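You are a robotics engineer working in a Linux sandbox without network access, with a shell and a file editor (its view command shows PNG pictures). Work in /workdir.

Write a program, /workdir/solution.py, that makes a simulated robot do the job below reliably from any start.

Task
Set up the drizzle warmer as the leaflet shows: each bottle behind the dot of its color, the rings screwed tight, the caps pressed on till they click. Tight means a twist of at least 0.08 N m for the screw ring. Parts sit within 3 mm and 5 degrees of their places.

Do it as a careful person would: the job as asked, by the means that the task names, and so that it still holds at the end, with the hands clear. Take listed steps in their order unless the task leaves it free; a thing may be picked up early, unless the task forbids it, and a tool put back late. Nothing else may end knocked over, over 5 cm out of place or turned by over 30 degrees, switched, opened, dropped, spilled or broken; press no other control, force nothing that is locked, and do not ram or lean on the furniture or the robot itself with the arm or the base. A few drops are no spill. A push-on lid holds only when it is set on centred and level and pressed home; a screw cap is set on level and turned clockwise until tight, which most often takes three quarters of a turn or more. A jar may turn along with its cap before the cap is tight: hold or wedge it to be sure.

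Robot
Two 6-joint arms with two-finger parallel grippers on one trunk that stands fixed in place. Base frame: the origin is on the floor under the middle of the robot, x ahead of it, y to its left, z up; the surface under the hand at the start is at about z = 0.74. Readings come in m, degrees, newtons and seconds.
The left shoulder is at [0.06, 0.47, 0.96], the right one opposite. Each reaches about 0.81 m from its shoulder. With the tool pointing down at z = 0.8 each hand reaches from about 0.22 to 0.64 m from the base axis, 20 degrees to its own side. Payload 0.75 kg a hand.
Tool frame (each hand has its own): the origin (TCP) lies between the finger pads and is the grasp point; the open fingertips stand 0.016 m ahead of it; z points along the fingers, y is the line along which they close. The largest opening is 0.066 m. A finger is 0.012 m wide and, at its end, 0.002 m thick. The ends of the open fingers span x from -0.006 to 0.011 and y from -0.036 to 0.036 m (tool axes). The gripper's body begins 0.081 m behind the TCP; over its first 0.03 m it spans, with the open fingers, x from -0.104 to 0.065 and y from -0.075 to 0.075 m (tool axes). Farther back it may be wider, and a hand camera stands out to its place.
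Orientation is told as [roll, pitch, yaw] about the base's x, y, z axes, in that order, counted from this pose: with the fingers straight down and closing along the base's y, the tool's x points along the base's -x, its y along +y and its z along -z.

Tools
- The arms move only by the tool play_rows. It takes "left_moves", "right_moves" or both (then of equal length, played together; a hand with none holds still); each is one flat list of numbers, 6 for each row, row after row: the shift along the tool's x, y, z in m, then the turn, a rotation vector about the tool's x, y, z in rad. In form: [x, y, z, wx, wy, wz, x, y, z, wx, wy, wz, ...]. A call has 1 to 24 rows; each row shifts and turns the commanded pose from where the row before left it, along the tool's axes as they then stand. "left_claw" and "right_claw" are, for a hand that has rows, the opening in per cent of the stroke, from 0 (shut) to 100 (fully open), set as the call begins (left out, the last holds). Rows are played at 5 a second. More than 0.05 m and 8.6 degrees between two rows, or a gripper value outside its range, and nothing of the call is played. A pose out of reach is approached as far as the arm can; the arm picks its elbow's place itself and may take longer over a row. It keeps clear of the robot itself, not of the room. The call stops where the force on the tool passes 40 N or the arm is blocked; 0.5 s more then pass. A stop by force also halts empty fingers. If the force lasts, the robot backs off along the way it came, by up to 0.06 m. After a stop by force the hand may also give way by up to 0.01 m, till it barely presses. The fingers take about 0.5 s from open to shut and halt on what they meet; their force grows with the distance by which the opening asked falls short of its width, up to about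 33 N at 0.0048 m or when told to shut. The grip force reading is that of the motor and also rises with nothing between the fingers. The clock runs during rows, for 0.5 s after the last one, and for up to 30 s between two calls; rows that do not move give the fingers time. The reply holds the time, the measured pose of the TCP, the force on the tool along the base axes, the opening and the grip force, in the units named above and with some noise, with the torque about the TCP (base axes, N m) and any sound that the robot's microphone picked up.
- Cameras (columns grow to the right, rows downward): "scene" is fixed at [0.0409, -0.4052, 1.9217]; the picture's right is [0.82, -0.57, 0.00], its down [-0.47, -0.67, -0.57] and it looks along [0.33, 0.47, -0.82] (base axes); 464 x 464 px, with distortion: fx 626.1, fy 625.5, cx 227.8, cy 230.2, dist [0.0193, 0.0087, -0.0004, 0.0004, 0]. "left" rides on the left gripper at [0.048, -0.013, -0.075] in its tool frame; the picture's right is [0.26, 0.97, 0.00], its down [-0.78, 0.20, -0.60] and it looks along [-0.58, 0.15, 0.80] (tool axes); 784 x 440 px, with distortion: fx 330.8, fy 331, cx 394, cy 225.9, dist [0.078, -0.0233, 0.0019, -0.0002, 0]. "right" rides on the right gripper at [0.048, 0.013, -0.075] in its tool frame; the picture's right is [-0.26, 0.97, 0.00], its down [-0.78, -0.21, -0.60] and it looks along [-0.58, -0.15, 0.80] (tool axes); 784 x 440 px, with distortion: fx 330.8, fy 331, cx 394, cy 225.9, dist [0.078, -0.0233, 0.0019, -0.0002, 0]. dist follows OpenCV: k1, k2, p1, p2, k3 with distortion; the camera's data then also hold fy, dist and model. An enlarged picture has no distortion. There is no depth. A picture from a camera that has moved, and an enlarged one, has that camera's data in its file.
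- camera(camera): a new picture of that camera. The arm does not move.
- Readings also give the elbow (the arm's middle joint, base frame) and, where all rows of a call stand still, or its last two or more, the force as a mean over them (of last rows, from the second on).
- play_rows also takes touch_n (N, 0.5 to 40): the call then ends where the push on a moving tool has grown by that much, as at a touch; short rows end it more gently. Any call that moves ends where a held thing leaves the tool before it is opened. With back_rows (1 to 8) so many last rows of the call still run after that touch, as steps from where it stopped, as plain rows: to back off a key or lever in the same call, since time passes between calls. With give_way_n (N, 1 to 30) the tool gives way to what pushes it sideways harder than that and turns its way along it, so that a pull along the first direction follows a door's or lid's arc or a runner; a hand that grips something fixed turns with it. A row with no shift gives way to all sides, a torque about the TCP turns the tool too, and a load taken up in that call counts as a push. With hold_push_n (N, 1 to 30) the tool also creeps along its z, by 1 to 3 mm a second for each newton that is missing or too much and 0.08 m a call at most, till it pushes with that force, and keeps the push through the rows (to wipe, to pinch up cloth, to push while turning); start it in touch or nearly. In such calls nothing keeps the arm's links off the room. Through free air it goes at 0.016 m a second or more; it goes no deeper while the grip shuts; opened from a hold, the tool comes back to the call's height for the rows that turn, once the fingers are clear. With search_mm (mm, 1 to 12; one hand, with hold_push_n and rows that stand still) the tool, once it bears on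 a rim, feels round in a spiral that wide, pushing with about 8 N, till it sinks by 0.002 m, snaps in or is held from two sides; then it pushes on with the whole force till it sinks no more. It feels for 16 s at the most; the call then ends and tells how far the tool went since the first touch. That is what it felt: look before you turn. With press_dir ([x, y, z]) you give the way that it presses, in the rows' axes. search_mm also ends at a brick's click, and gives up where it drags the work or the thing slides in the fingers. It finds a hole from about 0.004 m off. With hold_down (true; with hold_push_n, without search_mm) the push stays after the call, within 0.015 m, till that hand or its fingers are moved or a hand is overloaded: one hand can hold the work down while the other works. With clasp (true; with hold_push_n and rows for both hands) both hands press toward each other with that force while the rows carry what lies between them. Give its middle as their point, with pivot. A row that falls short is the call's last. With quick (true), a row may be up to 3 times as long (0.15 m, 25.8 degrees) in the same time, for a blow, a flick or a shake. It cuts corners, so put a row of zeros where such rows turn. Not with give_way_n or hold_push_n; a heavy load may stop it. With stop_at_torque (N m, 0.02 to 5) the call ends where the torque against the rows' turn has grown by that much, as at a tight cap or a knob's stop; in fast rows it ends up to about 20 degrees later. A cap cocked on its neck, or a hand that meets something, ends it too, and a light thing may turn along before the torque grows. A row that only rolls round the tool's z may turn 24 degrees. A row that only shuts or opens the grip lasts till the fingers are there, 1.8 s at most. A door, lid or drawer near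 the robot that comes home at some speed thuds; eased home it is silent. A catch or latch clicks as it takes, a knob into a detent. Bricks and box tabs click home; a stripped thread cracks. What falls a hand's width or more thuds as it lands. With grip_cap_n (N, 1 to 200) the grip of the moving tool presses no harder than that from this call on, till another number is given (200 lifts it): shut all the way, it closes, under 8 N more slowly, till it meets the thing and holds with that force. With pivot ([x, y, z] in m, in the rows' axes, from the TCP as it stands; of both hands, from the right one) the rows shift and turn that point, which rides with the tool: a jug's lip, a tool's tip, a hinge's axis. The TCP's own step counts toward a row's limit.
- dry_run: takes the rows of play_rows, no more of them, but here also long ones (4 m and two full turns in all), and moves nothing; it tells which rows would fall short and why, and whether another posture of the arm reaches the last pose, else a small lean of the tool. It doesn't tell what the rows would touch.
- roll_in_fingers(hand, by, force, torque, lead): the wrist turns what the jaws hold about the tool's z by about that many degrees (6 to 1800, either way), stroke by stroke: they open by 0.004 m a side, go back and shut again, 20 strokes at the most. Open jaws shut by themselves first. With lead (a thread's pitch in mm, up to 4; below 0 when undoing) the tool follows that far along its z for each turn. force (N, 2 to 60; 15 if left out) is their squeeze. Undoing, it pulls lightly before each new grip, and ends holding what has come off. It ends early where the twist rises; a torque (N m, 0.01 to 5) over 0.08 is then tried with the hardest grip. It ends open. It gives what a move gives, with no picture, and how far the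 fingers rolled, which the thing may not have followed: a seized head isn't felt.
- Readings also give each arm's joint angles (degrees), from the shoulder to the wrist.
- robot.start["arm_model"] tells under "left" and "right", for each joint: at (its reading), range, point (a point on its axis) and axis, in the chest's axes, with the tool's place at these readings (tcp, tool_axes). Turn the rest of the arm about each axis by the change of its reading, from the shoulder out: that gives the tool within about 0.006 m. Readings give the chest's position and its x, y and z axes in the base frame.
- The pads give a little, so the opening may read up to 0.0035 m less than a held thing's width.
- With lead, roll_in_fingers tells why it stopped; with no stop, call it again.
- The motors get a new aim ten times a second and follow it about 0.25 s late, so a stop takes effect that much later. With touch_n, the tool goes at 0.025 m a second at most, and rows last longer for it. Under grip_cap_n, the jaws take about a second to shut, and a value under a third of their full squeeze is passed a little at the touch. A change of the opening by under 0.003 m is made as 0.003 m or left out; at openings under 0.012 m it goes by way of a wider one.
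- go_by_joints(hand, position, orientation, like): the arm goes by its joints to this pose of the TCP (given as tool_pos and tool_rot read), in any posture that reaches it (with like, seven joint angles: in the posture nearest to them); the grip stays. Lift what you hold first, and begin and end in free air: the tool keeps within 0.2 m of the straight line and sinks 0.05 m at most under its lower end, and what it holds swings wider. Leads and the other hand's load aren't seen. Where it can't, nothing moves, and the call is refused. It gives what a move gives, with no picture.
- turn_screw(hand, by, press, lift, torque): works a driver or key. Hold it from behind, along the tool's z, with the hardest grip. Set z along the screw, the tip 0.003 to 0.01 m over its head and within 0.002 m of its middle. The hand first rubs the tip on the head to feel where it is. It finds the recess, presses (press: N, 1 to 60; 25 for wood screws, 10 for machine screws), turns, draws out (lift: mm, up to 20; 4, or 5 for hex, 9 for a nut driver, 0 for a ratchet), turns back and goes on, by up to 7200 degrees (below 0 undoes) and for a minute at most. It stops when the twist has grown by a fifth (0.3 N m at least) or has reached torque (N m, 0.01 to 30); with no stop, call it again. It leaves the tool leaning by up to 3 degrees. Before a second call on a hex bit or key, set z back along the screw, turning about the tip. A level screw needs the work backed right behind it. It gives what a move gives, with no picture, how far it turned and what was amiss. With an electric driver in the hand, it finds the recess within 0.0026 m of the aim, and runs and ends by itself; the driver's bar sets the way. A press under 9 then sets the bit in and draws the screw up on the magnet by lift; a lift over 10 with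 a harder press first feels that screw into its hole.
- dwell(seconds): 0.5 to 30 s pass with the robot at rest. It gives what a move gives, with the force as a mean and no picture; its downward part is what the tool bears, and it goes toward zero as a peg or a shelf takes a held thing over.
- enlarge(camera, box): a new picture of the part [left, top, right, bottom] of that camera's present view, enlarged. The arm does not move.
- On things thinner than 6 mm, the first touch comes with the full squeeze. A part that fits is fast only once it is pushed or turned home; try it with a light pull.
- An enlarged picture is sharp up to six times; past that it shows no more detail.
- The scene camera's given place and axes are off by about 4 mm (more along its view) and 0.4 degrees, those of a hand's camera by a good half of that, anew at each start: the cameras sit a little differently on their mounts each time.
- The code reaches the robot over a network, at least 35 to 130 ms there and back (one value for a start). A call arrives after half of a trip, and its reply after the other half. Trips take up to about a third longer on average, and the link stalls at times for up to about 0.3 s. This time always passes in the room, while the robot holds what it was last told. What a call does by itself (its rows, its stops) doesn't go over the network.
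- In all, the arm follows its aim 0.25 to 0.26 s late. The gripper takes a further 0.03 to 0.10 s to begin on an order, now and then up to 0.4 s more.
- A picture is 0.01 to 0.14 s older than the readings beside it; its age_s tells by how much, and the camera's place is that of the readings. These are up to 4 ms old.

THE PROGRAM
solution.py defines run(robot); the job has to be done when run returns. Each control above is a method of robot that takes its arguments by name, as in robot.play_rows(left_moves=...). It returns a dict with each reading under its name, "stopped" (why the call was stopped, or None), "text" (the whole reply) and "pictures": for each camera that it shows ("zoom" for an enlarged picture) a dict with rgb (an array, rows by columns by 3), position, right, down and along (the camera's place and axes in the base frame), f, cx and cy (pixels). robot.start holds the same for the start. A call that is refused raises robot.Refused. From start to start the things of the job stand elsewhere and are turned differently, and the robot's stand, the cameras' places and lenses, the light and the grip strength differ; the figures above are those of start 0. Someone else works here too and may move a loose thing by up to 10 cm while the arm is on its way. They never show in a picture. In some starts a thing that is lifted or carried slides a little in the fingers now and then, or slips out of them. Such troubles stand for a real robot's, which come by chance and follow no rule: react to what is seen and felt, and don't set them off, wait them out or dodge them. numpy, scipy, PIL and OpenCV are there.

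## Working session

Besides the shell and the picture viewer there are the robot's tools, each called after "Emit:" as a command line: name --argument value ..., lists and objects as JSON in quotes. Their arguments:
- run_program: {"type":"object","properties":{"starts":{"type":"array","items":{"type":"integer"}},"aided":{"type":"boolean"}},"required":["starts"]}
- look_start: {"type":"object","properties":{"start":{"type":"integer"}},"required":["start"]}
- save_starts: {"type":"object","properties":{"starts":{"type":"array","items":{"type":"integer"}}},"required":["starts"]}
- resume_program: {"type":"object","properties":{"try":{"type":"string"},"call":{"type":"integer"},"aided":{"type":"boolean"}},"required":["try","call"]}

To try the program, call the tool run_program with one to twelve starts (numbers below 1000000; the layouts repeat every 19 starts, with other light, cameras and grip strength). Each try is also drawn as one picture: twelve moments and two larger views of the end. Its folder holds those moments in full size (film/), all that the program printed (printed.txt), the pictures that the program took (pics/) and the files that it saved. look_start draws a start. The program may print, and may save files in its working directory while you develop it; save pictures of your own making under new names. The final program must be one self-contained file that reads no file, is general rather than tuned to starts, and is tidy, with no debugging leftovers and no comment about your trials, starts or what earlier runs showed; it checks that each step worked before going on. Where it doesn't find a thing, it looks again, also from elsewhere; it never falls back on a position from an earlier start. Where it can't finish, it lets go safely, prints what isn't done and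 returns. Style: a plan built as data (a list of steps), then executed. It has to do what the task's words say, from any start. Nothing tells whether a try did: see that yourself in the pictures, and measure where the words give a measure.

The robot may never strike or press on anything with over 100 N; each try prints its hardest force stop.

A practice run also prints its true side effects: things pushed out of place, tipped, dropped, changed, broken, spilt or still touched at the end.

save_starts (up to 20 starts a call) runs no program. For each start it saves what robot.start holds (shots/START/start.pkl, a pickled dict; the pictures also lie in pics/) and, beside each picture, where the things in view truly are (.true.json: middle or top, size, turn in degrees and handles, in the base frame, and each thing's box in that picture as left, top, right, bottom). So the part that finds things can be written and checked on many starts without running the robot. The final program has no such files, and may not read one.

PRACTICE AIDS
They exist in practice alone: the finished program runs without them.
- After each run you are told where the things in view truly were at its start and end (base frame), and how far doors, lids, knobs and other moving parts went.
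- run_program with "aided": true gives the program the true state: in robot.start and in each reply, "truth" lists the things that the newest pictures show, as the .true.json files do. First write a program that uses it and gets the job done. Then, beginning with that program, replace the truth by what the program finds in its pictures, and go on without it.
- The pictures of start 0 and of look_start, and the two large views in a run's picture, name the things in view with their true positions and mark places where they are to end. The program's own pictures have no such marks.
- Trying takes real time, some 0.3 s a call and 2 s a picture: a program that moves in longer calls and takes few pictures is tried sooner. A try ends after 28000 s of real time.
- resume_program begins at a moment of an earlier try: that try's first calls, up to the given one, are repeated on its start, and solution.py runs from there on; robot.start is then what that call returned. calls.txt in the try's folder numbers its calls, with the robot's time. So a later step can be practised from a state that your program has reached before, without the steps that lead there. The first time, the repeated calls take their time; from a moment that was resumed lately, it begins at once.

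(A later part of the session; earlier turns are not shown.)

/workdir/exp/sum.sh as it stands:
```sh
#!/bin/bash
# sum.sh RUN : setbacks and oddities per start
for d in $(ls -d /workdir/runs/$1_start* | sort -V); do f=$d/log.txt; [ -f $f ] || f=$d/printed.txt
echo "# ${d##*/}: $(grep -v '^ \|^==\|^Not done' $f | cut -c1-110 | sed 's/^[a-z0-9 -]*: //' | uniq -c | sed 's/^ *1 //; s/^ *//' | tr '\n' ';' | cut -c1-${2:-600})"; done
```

Emit:
run_program --starts '[401,412,413,414,399,400,402,403,404,405,406,407]'

```text
start 401: the program ran to its end; ended at 2500 s after 1965 calls; force stops 0; side effects: none; picture: runs/075_start401/film.png
truly, at the start (base frame, m): drizzle warmer middle [0.611, 0.173, 0.765], turned -103.0 degrees; warmer liner middle [0.474, 0.207, 0.763], turned -93.0 degrees; warmer cover middle [0.361, 0.216, 0.746], turned -84.0 degrees; pink candy bottle middle [0.512, 0.404, 0.795], turned -82.0 degrees; piping nozzle middle [0.544, -0.175, 0.756], turned 97.0 degrees; white candy bottle middle [0.416, 0.409, 0.795], turned -77.0 degrees; piping nozzle middle [0.329, -0.038, 0.756], turned 142.0 degrees; chocolate bottle middle [0.457, 0.471, 0.795], turned -85.0 degrees; piping nozzle middle [0.443, 0.052, 0.756], turned -176.0 degrees; blue candy bottle middle [0.338, 0.392, 0.795], turned -88.0 degrees; piping nozzle middle [0.652, -0.077, 0.756], turned -81.0 degrees; candy thermometer middle [0.43, 0.535, 0.749], turned -72.0 degrees; screw ring middle [0.357, 0.022, 0.747], turned -79.0 degrees; tip cap middle [0.486, -0.209, 0.749], turned -74.0 degrees; screw ring middle [0.414, -0.035, 0.747], turned -79.0 degrees; tip cap middle [0.448, -0.17, 0.749], turned -90.0 degrees
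truly, at the end (base frame, m): drizzle warmer middle [0.611, 0.174, 0.765], turned -103.0 degrees; warmer liner middle [0.624, 0.17, 0.779], turned -103.0 degrees; warmer cover middle [0.624, 0.169, 0.8], turned -103.0 degrees; pink candy bottle middle [0.644, 0.251, 0.815], turned -103.0 degrees; piping nozzle middle [0.616, 0.143, 0.878], turned 167.0 degrees; white candy bottle middle [0.631, 0.197, 0.815], turned -102.0 degrees; piping nozzle middle [0.63, 0.196, 0.878], turned 168.0 degrees; chocolate bottle middle [0.617, 0.143, 0.815], turned -104.0 degrees; piping nozzle middle [0.643, 0.251, 0.878], turned -160.0 degrees; blue candy bottle middle [0.604, 0.087, 0.815], turned -12.0 degrees; piping nozzle middle [0.604, 0.087, 0.878], turned -43.0 degrees; candy thermometer middle [0.595, 0.04, 0.796], turned 106.0 degrees; screw ring middle [0.644, 0.251, 0.86], turned -65.0 degrees; tip cap middle [0.63, 0.196, 0.896], turned -27.0 degrees; screw ring middle [0.631, 0.197, 0.86], turned -69.0 degrees; tip cap middle [0.643, 0.251, 0.896], turned -35.0 degrees
The warmer is set up.

start 412: the program ran to its end; ended at 2135 s after 1772 calls; force stops 0; side effects: none; picture: runs/075_start412/film.png
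truly, at the start (base frame, m): drizzle warmer middle [0.569, 0.2, 0.765], turned -92.0 degrees; warmer liner middle [0.465, 0.18, 0.763], turned -90.0 degrees; warmer cover middle [0.384, 0.17, 0.746], turned -92.0 degrees; pink candy bottle middle [0.462, 0.403, 0.795], turned 103.0 degrees; piping nozzle middle [0.391, -0.042, 0.756], turned 44.0 degrees; white candy bottle middle [0.415, 0.343, 0.795], turned -92.0 degrees; piping nozzle middle [0.469, -0.205, 0.756], turned 65.0 degrees; chocolate bottle middle [0.578, 0.501, 0.795], turned -114.0 degrees; piping nozzle middle [0.372, -0.213, 0.756], turned -7.0 degrees; blue candy bottle middle [0.349, 0.392, 0.795], turned -53.0 degrees; piping nozzle middle [0.686, 0.148, 0.756], turned -72.0 degrees; candy thermometer middle [0.676, 0.449, 0.749], turned 91.0 degrees; screw ring middle [0.508, 0.011, 0.747], turned -79.0 degrees; tip cap middle [0.468, -0.112, 0.749], turned -125.0 degrees; screw ring middle [0.411, -0.1, 0.747], turned -85.0 degrees; tip cap middle [0.449, -0.145, 0.749], turned -97.0 degrees
truly, at the end (base frame, m): drizzle warmer middle [0.568, 0.201, 0.765], turned -92.0 degrees; warmer liner middle [0.582, 0.2, 0.779], turned -93.0 degrees; warmer cover middle [0.581, 0.201, 0.8], turned 87.0 degrees; pink candy bottle middle [0.586, 0.284, 0.815], turned 87.0 degrees; piping nozzle middle [0.586, 0.284, 0.878], turned 89.0 degrees; white candy bottle middle [0.583, 0.228, 0.815], turned -93.0 degrees; piping nozzle middle [0.58, 0.173, 0.878], turned 107.0 degrees; chocolate bottle middle [0.58, 0.172, 0.815], turned 178.0 degrees; piping nozzle middle [0.576, 0.117, 0.878], turned -2.0 degrees; blue candy bottle middle [0.577, 0.117, 0.815], turned -91.0 degrees; piping nozzle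 middle [0.583, 0.228, 0.878], turned -58.0 degrees; candy thermometer middle [0.576, 0.066, 0.796], turned 80.0 degrees; screw ring middle [0.58, 0.172, 0.86], turned 172.0 degrees; tip cap middle [0.583, 0.228, 0.896], turned -77.0 degrees; screw ring middle [0.586, 0.284, 0.86], turned -58.0 degrees; tip cap middle [0.586, 0.284, 0.896], turned -39.0 degrees
The warmer is set up.

start 413: the program ran to its end; ended at 1902 s after 1515 calls; force stops 0; side effects: none; picture: runs/075_start413/film.png
truly, at the start (base frame, m): drizzle warmer middle [0.471, 0.181, 0.765], turned -92.0 degrees; warmer liner middle [0.365, 0.082, 0.763], turned -88.0 degrees; warmer cover middle [0.276, 0.181, 0.746], turned -82.0 degrees; pink candy bottle middle [0.378, 0.404, 0.795], turned -99.0 degrees; piping nozzle middle [0.589, -0.204, 0.756], turned 5.0 degrees; white candy bottle middle [0.281, 0.348, 0.795], turned -88.0 degrees; piping nozzle middle [0.301, -0.001, 0.756], turned -71.0 degrees; chocolate bottle middle [0.5, 0.515, 0.795], turned -103.0 degrees; piping nozzle middle [0.573, 0.106, 0.756], turned 102.0 degrees; blue candy bottle middle [0.295, 0.493, 0.795], turned -87.0 degrees; piping nozzle middle [0.599, 0.244, 0.756], turned 168.0 degrees; candy thermometer middle [0.582, 0.382, 0.749], turned -173.0 degrees; screw ring middle [0.271, -0.066, 0.747], turned -71.0 degrees; tip cap middle [0.265, -0.147, 0.749], turned -128.0 degrees; screw ring middle [0.352, -0.11, 0.747], turned -121.0 degrees; tip cap middle [0.298, -0.112, 0.747], turned 1.0 degrees
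truly, at the end (base frame, m): drizzle warmer middle [0.471, 0.182, 0.765], turned -92.0 degrees; warmer liner middle [0.484, 0.181, 0.779], turned -92.0 degrees; warmer cover middle [0.484, 0.18, 0.8], turned -92.0 degrees; pink candy bottle middle [0.487, 0.264, 0.815], turned -92.0 degrees; piping nozzle middle [0.482, 0.096, 0.878], turned 58.0 degrees; white candy bottle middle [0.485, 0.208, 0.815], turned -91.0 degrees; piping nozzle middle [0.486, 0.208, 0.878], turned -31.0 degrees; chocolate bottle middle [0.483, 0.152, 0.815], turned 179.0 degrees; piping nozzle middle [0.488, 0.265, 0.878], turned -112.0 degrees; blue candy bottle middle [0.482, 0.096, 0.815], turned -91.0 degrees; piping nozzle middle [0.483, 0.152, 0.878], turned 96.0 degrees; candy thermometer middle [0.481, 0.046, 0.796], turned 89.0 degrees; screw ring middle [0.487, 0.264, 0.86], turned 26.0 degrees; tip cap middle [0.488, 0.265, 0.896], turned -44.0 degrees; screw ring middle [0.483, 0.152, 0.86], turned -133.0 degrees; tip cap middle [0.482, 0.096, 0.896], turned -26.0 degrees
The warmer is set up.

start 414: the program ran to its end; ended at 3295 s after 2476 calls; force stops 0; side effects: none; picture: runs/075_start414/film.png
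truly, at the start (base frame, m): drizzle warmer middle [0.62, 0.199, 0.765], turned -80.0 degrees; warmer liner middle [0.477, 0.127, 0.763], turned -80.0 degrees; warmer cover middle [0.386, 0.117, 0.746], turned -90.0 degrees; pink candy bottle middle [0.494, 0.369, 0.795], turned -79.0 degrees; piping nozzle middle [0.572, -0.194, 0.756], turned 138.0 degrees; white candy bottle middle [0.342, 0.339, 0.795], turned -23.0 degrees; piping nozzle middle [0.586, -0.04, 0.756], turned -52.0 degrees; chocolate bottle middle [0.494, 0.519, 0.795], turned -119.0 degrees; piping nozzle middle [0.394, -0.032, 0.756], turned 96.0 degrees; blue candy bottle middle [0.36, 0.478, 0.795], turned -52.0 degrees; piping nozzle middle [0.363, -0.21, 0.756], turned 8.0 degrees; candy thermometer middle [0.688, 0.469, 0.749], turned 65.0 degrees; screw ring middle [0.371, -0.1, 0.747], turned -68.0 degrees; tip cap middle [0.456, -0.112, 0.749], turned -89.0 degrees; screw ring middle [0.455, -0.059, 0.747], turned -97.0 degrees; tip cap middle [0.498, -0.208, 0.749], turned -101.0 degrees
truly, at the end (base frame, m): drizzle warmer middle [0.619, 0.199, 0.765], turned -80.0 degrees; warmer liner middle [0.633, 0.202, 0.779], turned -81.0 degrees; warmer cover middle [0.632, 0.202, 0.8], turned -81.0 degrees; pink candy bottle middle [0.619, 0.284, 0.815], turned -80.0 degrees; piping nozzle middle [0.636, 0.174, 0.878], turned -169.0 degrees; white candy bottle middle [0.628, 0.229, 0.815], turned 10.0 degrees; piping nozzle middle [0.646, 0.119, 0.878], turned -80.0 degrees; chocolate bottle middle [0.636, 0.175, 0.815], turned -169.0 degrees; piping nozzle middle [0.619, 0.285, 0.878], turned 99.0 degrees; blue candy bottle middle [0.646, 0.119, 0.815], turned -171.0 degrees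; piping nozzle middle [0.628, 0.229, 0.878], turned 38.0 degrees; candy thermometer middle [0.656, 0.067, 0.796], turned 78.0 degrees; screw ring middle [0.619, 0.284, 0.86], turned -47.0 degrees; tip cap middle [0.628, 0.229, 0.896], turned -35.0 degrees; screw ring middle [0.628, 0.229, 0.86], turned -112.0 degrees; tip cap middle [0.619, 0.285, 0.896], turned -33.0 degrees
The warmer is set up.

start 399: the program ran to its end; ended at 1398 s after 1149 calls; force stops 3, the hardest at 43 N; side effects: none; picture: runs/075_start399/film.png
truly, at the start (base frame, m): drizzle warmer middle [0.534, 0.28, 0.765], turned -90.0 degrees; warmer liner middle [0.406, 0.298, 0.763], turned 91.0 degrees; warmer cover middle [0.308, 0.291, 0.746], turned -91.0 degrees; pink candy bottle middle [0.397, 0.502, 0.795], turned -53.0 degrees; piping nozzle middle [0.581, -0.103, 0.756], turned -163.0 degrees; white candy bottle middle [0.336, 0.449, 0.795], turned 175.0 degrees; piping nozzle middle [0.366, -0.089, 0.756], turned -1.0 degrees; chocolate bottle middle [0.438, 0.562, 0.795], turned -93.0 degrees; piping nozzle middle [0.635, 0.34, 0.756], turned 118.0 degrees; blue candy bottle middle [0.306, 0.578, 0.795], turned -100.0 degrees; piping nozzle middle [0.311, 0.139, 0.756], turned 145.0 degrees; candy thermometer middle [0.43, 0.65, 0.749], turned 52.0 degrees; screw ring middle [0.393, 0.077, 0.747], turned -114.0 degrees; tip cap middle [0.414, -0.004, 0.749], turned -55.0 degrees; screw ring middle [0.389, 0.142, 0.747], turned -68.0 degrees; tip cap middle [0.295, -0.022, 0.749], turned -92.0 degrees
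truly, at the end (base frame, m): drizzle warmer middle [0.532, 0.28, 0.765], turned -90.0 degrees; warmer liner middle [0.545, 0.279, 0.779], turned 90.0 degrees; warmer cover middle [0.545, 0.279, 0.8], turned -90.0 degrees; pink candy bottle middle [0.545, 0.363, 0.815], turned -91.0 degrees; piping nozzle middle [0.544, 0.194, 0.878], turned -167.0 degrees; white candy bottle middle [0.545, 0.307, 0.815], turned 180.0 degrees; piping nozzle middle [0.545, 0.307, 0.878], turned 44.0 degrees; chocolate bottle middle [0.422, 0.265, 0.758], turned -95.0 degrees; blue candy bottle middle [0.544, 0.194, 0.815], turned 180.0 degrees; piping nozzle middle [0.545, 0.363, 0.878], turned -178.0 degrees; candy thermometer middle [0.43, 0.65, 0.749], turned 52.0 degrees; screw ring middle [0.393, 0.077, 0.747], turned -114.0 degrees; tip cap middle [0.414, -0.004, 0.749], turned -55.0 degrees; screw ring middle [0.389, 0.142, 0.747], turned -68.0 degrees; tip cap middle [0.295, -0.022, 0.749], turned -92.0 degrees; screw ring middle [0.602, 0.088, 0.747], turned -69.0 degrees
Not done: nozzle onto bottle 3; ring screwed tight on bottle 1; ring screwed tight on bottle 2; ring screwed tight on bottle 3; ring screwed tight on

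start 400: the program ran to its end; ended at 2109 s after 1647 calls; force stops 0; side effects: none; picture: runs/075_start400/film.png
truly, at the start (base frame, m): drizzle warmer middle [0.51, 0.149, 0.765], turned -88.0 degrees; warmer liner middle [0.372, 0.159, 0.763], turned -96.0 degrees; warmer cover middle [0.271, 0.209, 0.746], turned -96.0 degrees; pink candy bottle middle [0.472, 0.351, 0.795], turned -108.0 degrees; piping nozzle middle [0.468, -0.203, 0.756], turned 176.0 degrees; white candy bottle middle [0.34, 0.375, 0.795], turned -75.0 degrees; piping nozzle middle [0.383, -0.192, 0.756], turned 160.0 degrees; chocolate bottle middle [0.422, 0.469, 0.795], turned -71.0 degrees; piping nozzle middle [0.231, -0.075, 0.756], turned -128.0 degrees; blue candy bottle middle [0.246, 0.475, 0.795], turned -81.0 degrees; piping nozzle middle [0.392, -0.02, 0.756], turned -103.0 degrees; candy thermometer middle [0.396, 0.54, 0.749], turned -129.0 degrees; screw ring middle [0.3, -0.038, 0.747], turned -67.0 degrees; tip cap middle [0.35, -0.051, 0.749], turned -113.0 degrees; screw ring middle [0.272, 0.026, 0.747], turned 178.0 degrees; tip cap middle [0.382, -0.086, 0.749], turned -82.0 degrees
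truly, at the end (base frame, m): drizzle warmer middle [0.509, 0.15, 0.765], turned -88.0 degrees; warmer liner middle [0.523, 0.149, 0.779], turned -88.0 degrees; warmer cover middle [0.523, 0.15, 0.8], turned -89.0 degrees; pink candy bottle middle [0.521, 0.233, 0.815], turned -88.0 degrees; piping nozzle middle [0.525, 0.066, 0.878], turned -147.0 degrees; white candy bottle middle [0.522, 0.178, 0.815], turned -89.0 degrees; piping nozzle middle [0.525, 0.121, 0.878], turned -150.0 degrees; chocolate bottle middle [0.524, 0.121, 0.815], turned -88.0 degrees; piping nozzle middle [0.521, 0.179, 0.878], turned 13.0 degrees; blue candy bottle middle [0.525, 0.065, 0.815], turned -178.0 degrees; piping nozzle middle [0.521, 0.233, 0.878], turned -78.0 degrees; candy thermometer middle [0.528, 0.016, 0.796], turned 122.0 degrees; screw ring middle [0.522, 0.178, 0.86], turned -69.0 degrees; tip cap middle [0.521, 0.233, 0.896], turned -99.0 degrees; screw ring middle [0.521, 0.233, 0.86], turned 146.0 degrees; tip cap middle [0.525, 0.121, 0.896], turned -45.0 degrees
The warmer is set up.

start 402: the program ran to its end; ended at 2006 s after 1642 calls; force stops 0; side effects: none; picture: runs/075_start402/film.png
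truly, at the start (base frame, m): drizzle warmer middle [0.504, 0.161, 0.765], turned -87.0 degrees; warmer liner middle [0.34, 0.18, 0.763], turned -90.0 degrees; warmer cover middle [0.258, 0.206, 0.746], turned -89.0 degrees; pink candy bottle middle [0.363, 0.337, 0.795], turned -97.0 degrees; piping nozzle middle [0.623, -0.107, 0.756], turned -135.0 degrees; white candy bottle middle [0.369, 0.402, 0.795], turned -102.0 degrees; piping nozzle middle [0.556, -0.162, 0.756], turned 92.0 degrees; chocolate bottle middle [0.265, 0.396, 0.795], turned -123.0 degrees; piping nozzle middle [0.263, -0.194, 0.756], turned 126.0 degrees; blue candy bottle middle [0.288, 0.514, 0.795], turned -74.0 degrees; piping nozzle middle [0.308, 0.019, 0.756], turned -26.0 degrees; candy thermometer middle [0.498, 0.51, 0.749], turned 142.0 degrees; screw ring middle [0.266, -0.106, 0.747], turned -88.0 degrees; tip cap middle [0.36, -0.108, 0.749], turned -81.0 degrees; screw ring middle [0.315, -0.045, 0.747], turned -79.0 degrees; tip cap middle [0.461, -0.049, 0.749], turned -82.0 degrees
truly, at the end (base frame, m): drizzle warmer middle [0.504, 0.161, 0.765], turned -87.0 degrees; warmer liner middle [0.517, 0.161, 0.779], turned -88.0 degrees; warmer cover middle [0.517, 0.16, 0.8], turned 92.0 degrees; pink candy bottle middle [0.514, 0.245, 0.815], turned -87.0 degrees; piping nozzle middle [0.516, 0.189, 0.878], turned -112.0 degrees; white candy bottle middle [0.516, 0.189, 0.815], turned -87.0 degrees; piping nozzle middle [0.52, 0.077, 0.878], turned 152.0 degrees; chocolate bottle middle [0.519, 0.133, 0.815], turned -178.0 degrees; piping nozzle middle [0.519, 0.133, 0.878], turned 166.0 degrees; blue candy bottle middle [0.52, 0.077, 0.815], turned -86.0 degrees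; piping nozzle middle [0.513, 0.245, 0.878], turned 8.0 degrees; candy thermometer middle [0.525, 0.028, 0.796], turned 93.0 degrees; screw ring middle [0.519, 0.133, 0.86], turned -34.0 degrees; tip cap middle [0.513, 0.245, 0.896], turned -47.0 degrees; screw ring middle [0.514, 0.245, 0.86], turned -70.0 degrees; tip cap middle [0.516, 0.189, 0.896], turned -79.0 degrees
The warmer is set up.

start 403: the program ran to its end; ended at 1790 s after 1510 calls; force stops 0; side effects: none; picture: runs/075_start403/film.png
truly, at the start (base frame, m): drizzle warmer middle [0.513, 0.25, 0.765], turned -78.0 degrees; warmer liner middle [0.362, 0.186, 0.763], turned 96.0 degrees; warmer cover middle [0.279, 0.254, 0.746], turned -89.0 degrees; pink candy bottle middle [0.384, 0.441, 0.795], turned -68.0 degrees; piping nozzle middle [0.494, 0.019, 0.756], turned 176.0 degrees; white candy bottle middle [0.32, 0.439, 0.795], turned -69.0 degrees; piping nozzle middle [0.588, -0.019, 0.756], turned 173.0 degrees; chocolate bottle middle [0.46, 0.575, 0.795], turned -88.0 degrees; piping nozzle middle [0.316, 0.037, 0.756], turned -47.0 degrees; blue candy bottle middle [0.407, 0.516, 0.795], turned -87.0 degrees; piping nozzle middle [0.238, 0.038, 0.756], turned 89.0 degrees; candy thermometer middle [0.53, 0.552, 0.749], turned 168.0 degrees; screw ring middle [0.258, -0.054, 0.747], turned -83.0 degrees; tip cap middle [0.297, -0.115, 0.749], turned -54.0 degrees; screw ring middle [0.338, -0.047, 0.747], turned 27.0 degrees; tip cap middle [0.366, 0.038, 0.747], turned 119.0 degrees
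truly, at the end (base frame, m): drizzle warmer middle [0.512, 0.251, 0.765], turned -78.0 degrees; warmer liner middle [0.526, 0.253, 0.779], turned 101.0 degrees; warmer cover middle [0.526, 0.253, 0.8], turned -79.0 degrees; pink candy bottle middle [0.509, 0.335, 0.815], turned -79.0 degrees; piping nozzle middle [0.541, 0.171, 0.878], turned -165.0 degrees; white candy bottle middle [0.52, 0.28, 0.815], turned -79.0 degrees; piping nozzle middle [0.51, 0.335, 0.878], turned -160.0 degrees; chocolate bottle middle [0.531, 0.225, 0.815], turned -169.0 degrees; piping nozzle middle [0.52, 0.281, 0.878], turned -46.0 degrees; blue candy bottle middle [0.541, 0.171, 0.815], turned -169.0 degrees; piping nozzle middle [0.53, 0.225, 0.878], turned -109.0 degrees; candy thermometer middle [0.554, 0.121, 0.796], turned 25.0 degrees; screw ring middle [0.52, 0.28, 0.86], turned 39.0 degrees; tip cap middle [0.52, 0.281, 0.896], turned -13.0 degrees; screw ring middle [0.509, 0.335, 0.86], turned 40.0 degrees; tip cap middle [0.541, 0.171, 0.896], turned -153.0 degrees
The warmer is set up.

start 404: the program ran to its end; ended at 1688 s after 1393 calls; force stops 0; side effects: none; picture: runs/075_start404/film.png
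truly, at the start (base frame, m): drizzle warmer middle [0.487, 0.26, 0.765], turned -92.0 degrees; warmer liner middle [0.367, 0.147, 0.763], turned -95.0 degrees; warmer cover middle [0.266, 0.261, 0.746], turned 82.0 degrees; pink candy bottle middle [0.377, 0.404, 0.795], turned -94.0 degrees; piping nozzle middle [0.239, -0.107, 0.756], turned 166.0 degrees; white candy bottle middle [0.28, 0.46, 0.795], turned -88.0 degrees; piping nozzle middle [0.291, 0.018, 0.756], turned 103.0 degrees; chocolate bottle middle [0.432, 0.557, 0.795], turned 120.0 degrees; piping nozzle middle [0.522, 0.054, 0.756], turned -11.0 degrees; blue candy bottle middle [0.407, 0.469, 0.795], turned -74.0 degrees; piping nozzle middle [0.383, -0.148, 0.756], turned -151.0 degrees; candy thermometer middle [0.274, 0.6, 0.749], turned 44.0 degrees; screw ring middle [0.259, 0.078, 0.747], turned -65.0 degrees; tip cap middle [0.243, -0.066, 0.749], turned -86.0 degrees; screw ring middle [0.3, -0.047, 0.747], turned -62.0 degrees; tip cap middle [0.437, -0.167, 0.749], turned -112.0 degrees
truly, at the end (base frame, m): drizzle warmer middle [0.486, 0.26, 0.765], turned -92.0 degrees; warmer liner middle [0.501, 0.259, 0.779], turned -92.0 degrees; warmer cover middle [0.501, 0.258, 0.8], turned 88.0 degrees; pink candy bottle middle [0.504, 0.343, 0.815], turned -92.0 degrees; piping nozzle middle [0.499, 0.174, 0.878], turned 144.0 degrees; white candy bottle middle [0.502, 0.287, 0.815], turned -92.0 degrees; piping nozzle middle [0.504, 0.343, 0.878], turned 153.0 degrees; chocolate bottle middle [0.5, 0.231, 0.815], turned 87.0 degrees; piping nozzle middle [0.502, 0.287, 0.878], turned 29.0 degrees; blue candy bottle middle [0.498, 0.174, 0.815], turned -92.0 degrees; piping nozzle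 middle [0.501, 0.23, 0.878], turned -123.0 degrees; candy thermometer middle [0.493, 0.124, 0.796], turned 140.0 degrees; screw ring middle [0.504, 0.343, 0.86], turned -101.0 degrees; tip cap middle [0.504, 0.343, 0.896], turned 78.0 degrees; screw ring middle [0.502, 0.287, 0.86], turned -36.0 degrees; tip cap middle [0.502, 0.287, 0.896], turned -77.0 degrees
The warmer is set up.

start 405: the program ran to its end; ended at 1730 s after 1429 calls; force stops 0; side effects: none; picture: runs/075_start405/film.png
truly, at the start (base frame, m): drizzle warmer middle [0.521, 0.226, 0.765], turned -93.0 degrees; warmer liner middle [0.415, 0.23, 0.763], turned -90.0 degrees; warmer cover middle [0.319, 0.217, 0.746], turned -92.0 degrees; pink candy bottle middle [0.337, 0.404, 0.795], turned -102.0 degrees; piping nozzle middle [0.449, 0.026, 0.756], turned 151.0 degrees; white candy bottle middle [0.336, 0.462, 0.795], turned 14.0 degrees; piping nozzle middle [0.461, -0.154, 0.756], turned 93.0 degrees; chocolate bottle middle [0.428, 0.475, 0.795], turned -98.0 degrees; piping nozzle middle [0.364, -0.151, 0.756], turned -75.0 degrees; blue candy bottle middle [0.397, 0.595, 0.795], turned -112.0 degrees; piping nozzle middle [0.637, 0.192, 0.756], turned -171.0 degrees; candy thermometer middle [0.555, 0.583, 0.749], turned 98.0 degrees; screw ring middle [0.326, 0.053, 0.747], turned -78.0 degrees; tip cap middle [0.354, -0.081, 0.749], turned -89.0 degrees; screw ring middle [0.388, 0.042, 0.747], turned -95.0 degrees; tip cap middle [0.38, -0.041, 0.749], turned -93.0 degrees
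truly, at the end (base frame, m): drizzle warmer middle [0.52, 0.227, 0.765], turned -93.0 degrees; warmer liner middle [0.533, 0.225, 0.779], turned 87.0 degrees; warmer cover middle [0.534, 0.224, 0.8], turned -93.0 degrees; pink candy bottle middle [0.538, 0.309, 0.815], turned -93.0 degrees; piping nozzle middle [0.535, 0.253, 0.878], turned -175.0 degrees; white candy bottle middle [0.535, 0.253, 0.815], turned -3.0 degrees; piping nozzle middle [0.532, 0.197, 0.878], turned -154.0 degrees; chocolate bottle middle [0.532, 0.197, 0.815], turned -93.0 degrees; piping nozzle middle [0.53, 0.14, 0.878], turned -55.0 degrees; blue candy bottle middle [0.53, 0.14, 0.815], turned 178.0 degrees; candy thermometer middle [0.526, 0.09, 0.796], turned 102.0 degrees; screw ring middle [0.538, 0.309, 0.86], turned -60.0 degrees; screw ring middle [0.535, 0.253, 0.86], turned -106.0 degrees; screw ring middle [0.532, 0.197, 0.86], turned -101.0 degrees; tip cap middle [0.532, 0.197, 0.896], turned -125.0 degrees; screw ring middle [0.53, 0.14, 0.86], turned -97.0 degrees
The warmer is set up.

start 406: the program ran to its end; ended at 1934 s after 1584 calls; force stops 0; side effects: none; picture: runs/075_start406/film.png
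truly, at the start (base frame, m): drizzle warmer middle [0.54, 0.228, 0.765], turned -93.0 degrees; warmer liner middle [0.42, 0.244, 0.763], turned -88.0 degrees; warmer cover middle [0.345, 0.2, 0.746], turned -91.0 degrees; pink candy bottle middle [0.431, 0.395, 0.795], turned -81.0 degrees; piping nozzle middle [0.377, -0.007, 0.756], turned -100.0 degrees; white candy bottle middle [0.336, 0.379, 0.795], turned -60.0 degrees; piping nozzle middle [0.371, 0.044, 0.756], turned 75.0 degrees; chocolate bottle middle [0.414, 0.488, 0.795], turned 103.0 degrees; piping nozzle middle [0.634, -0.168, 0.756], turned 123.0 degrees; blue candy bottle middle [0.327, 0.443, 0.795], turned -73.0 degrees; piping nozzle middle [0.524, -0.03, 0.756], turned 15.0 degrees; candy thermometer middle [0.521, 0.508, 0.749], turned -53.0 degrees; screw ring middle [0.332, -0.093, 0.747], turned -75.0 degrees; tip cap middle [0.35, -0.186, 0.747], turned -54.0 degrees; screw ring middle [0.463, 0.017, 0.747], turned -115.0 degrees; tip cap middle [0.515, -0.089, 0.747], turned -96.0 degrees
truly, at the end (base frame, m): drizzle warmer middle [0.539, 0.229, 0.765], turned -93.0 degrees; warmer liner middle [0.553, 0.227, 0.779], turned -93.0 degrees; warmer cover middle [0.554, 0.227, 0.8], turned -93.0 degrees; pink candy bottle middle [0.557, 0.311, 0.815], turned -93.0 degrees; piping nozzle middle [0.555, 0.255, 0.878], turned -63.0 degrees; white candy bottle middle [0.555, 0.255, 0.815], turned -93.0 degrees; piping nozzle middle [0.558, 0.311, 0.878], turned 113.0 degrees; chocolate bottle middle [0.552, 0.199, 0.815], turned 88.0 degrees; piping nozzle middle [0.55, 0.142, 0.878], turned 161.0 degrees; blue candy bottle middle [0.549, 0.142, 0.815], turned -93.0 degrees; piping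 nozzle middle [0.552, 0.198, 0.878], turned 27.0 degrees; candy thermometer middle [0.545, 0.093, 0.796], turned 124.0 degrees; screw ring middle [0.555, 0.255, 0.86], turned -43.0 degrees; tip cap middle [0.555, 0.255, 0.896], turned -40.0 degrees; screw ring middle [0.557, 0.311, 0.86], turned -103.0 degrees; tip cap middle [0.55, 0.142, 0.896], turned -22.0 degrees
The warmer is set up.

start 407: the program ran to its end; ended at 1624 s after 1323 calls; force stops 0; side effects: none; picture: runs/075_start407/film.png
truly, at the start (base frame, m): drizzle warmer middle [0.508, 0.318, 0.765], turned -95.0 degrees; warmer liner middle [0.375, 0.33, 0.763], turned -85.0 degrees; warmer cover middle [0.264, 0.279, 0.746], turned -89.0 degrees; pink candy bottle middle [0.377, 0.487, 0.795], turned -80.0 degrees; piping nozzle middle [0.557, -0.104, 0.756], turned 69.0 degrees; white candy bottle middle [0.266, 0.456, 0.795], turned -109.0 degrees; piping nozzle middle [0.224, -0.003, 0.756], turned 29.0 degrees; chocolate bottle middle [0.487, 0.594, 0.795], turned -85.0 degrees; piping nozzle middle [0.479, 0.099, 0.756], turned -25.0 degrees; blue candy bottle middle [0.383, 0.63, 0.795], turned -111.0 degrees; piping nozzle middle [0.291, -0.1, 0.756], turned 84.0 degrees; candy thermometer middle [0.276, 0.62, 0.749], turned 122.0 degrees; screw ring middle [0.387, 0.075, 0.747], turned -87.0 degrees; tip cap middle [0.312, -0.032, 0.749], turned -53.0 degrees; screw ring middle [0.29, 0.028, 0.747], turned -95.0 degrees; tip cap middle [0.247, 0.065, 0.749], turned -120.0 degrees
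truly, at the end (base frame, m): drizzle warmer middle [0.507, 0.319, 0.765], turned -95.0 degrees; warmer liner middle [0.521, 0.317, 0.779], turned -96.0 degrees; warmer cover middle [0.521, 0.317, 0.8], turned -96.0 degrees; pink candy bottle middle [0.529, 0.401, 0.815], turned -96.0 degrees; piping nozzle middle [0.513, 0.232, 0.878], turned 114.0 degrees; white candy bottle middle [0.524, 0.345, 0.815], turned -96.0 degrees; piping nozzle middle [0.524, 0.345, 0.878], turned -173.0 degrees; chocolate bottle middle [0.518, 0.289, 0.815], turned -95.0 degrees; piping nozzle middle [0.529, 0.4, 0.878], turned 6.0 degrees; blue candy bottle middle [0.513, 0.233, 0.815], turned 175.0 degrees; piping nozzle middle [0.518, 0.289, 0.878], turned 131.0 degrees; candy thermometer middle [0.509, 0.182, 0.796], turned 99.0 degrees; screw ring middle [0.524, 0.345, 0.86], turned -73.0 degrees; tip cap middle [0.529, 0.4, 0.896], turned 11.0 degrees; screw ring middle [0.529, 0.401, 0.86], turned -73.0 degrees; tip cap middle [0.524, 0.345, 0.896], turned -125.0 degrees
The warmer is set up.
```

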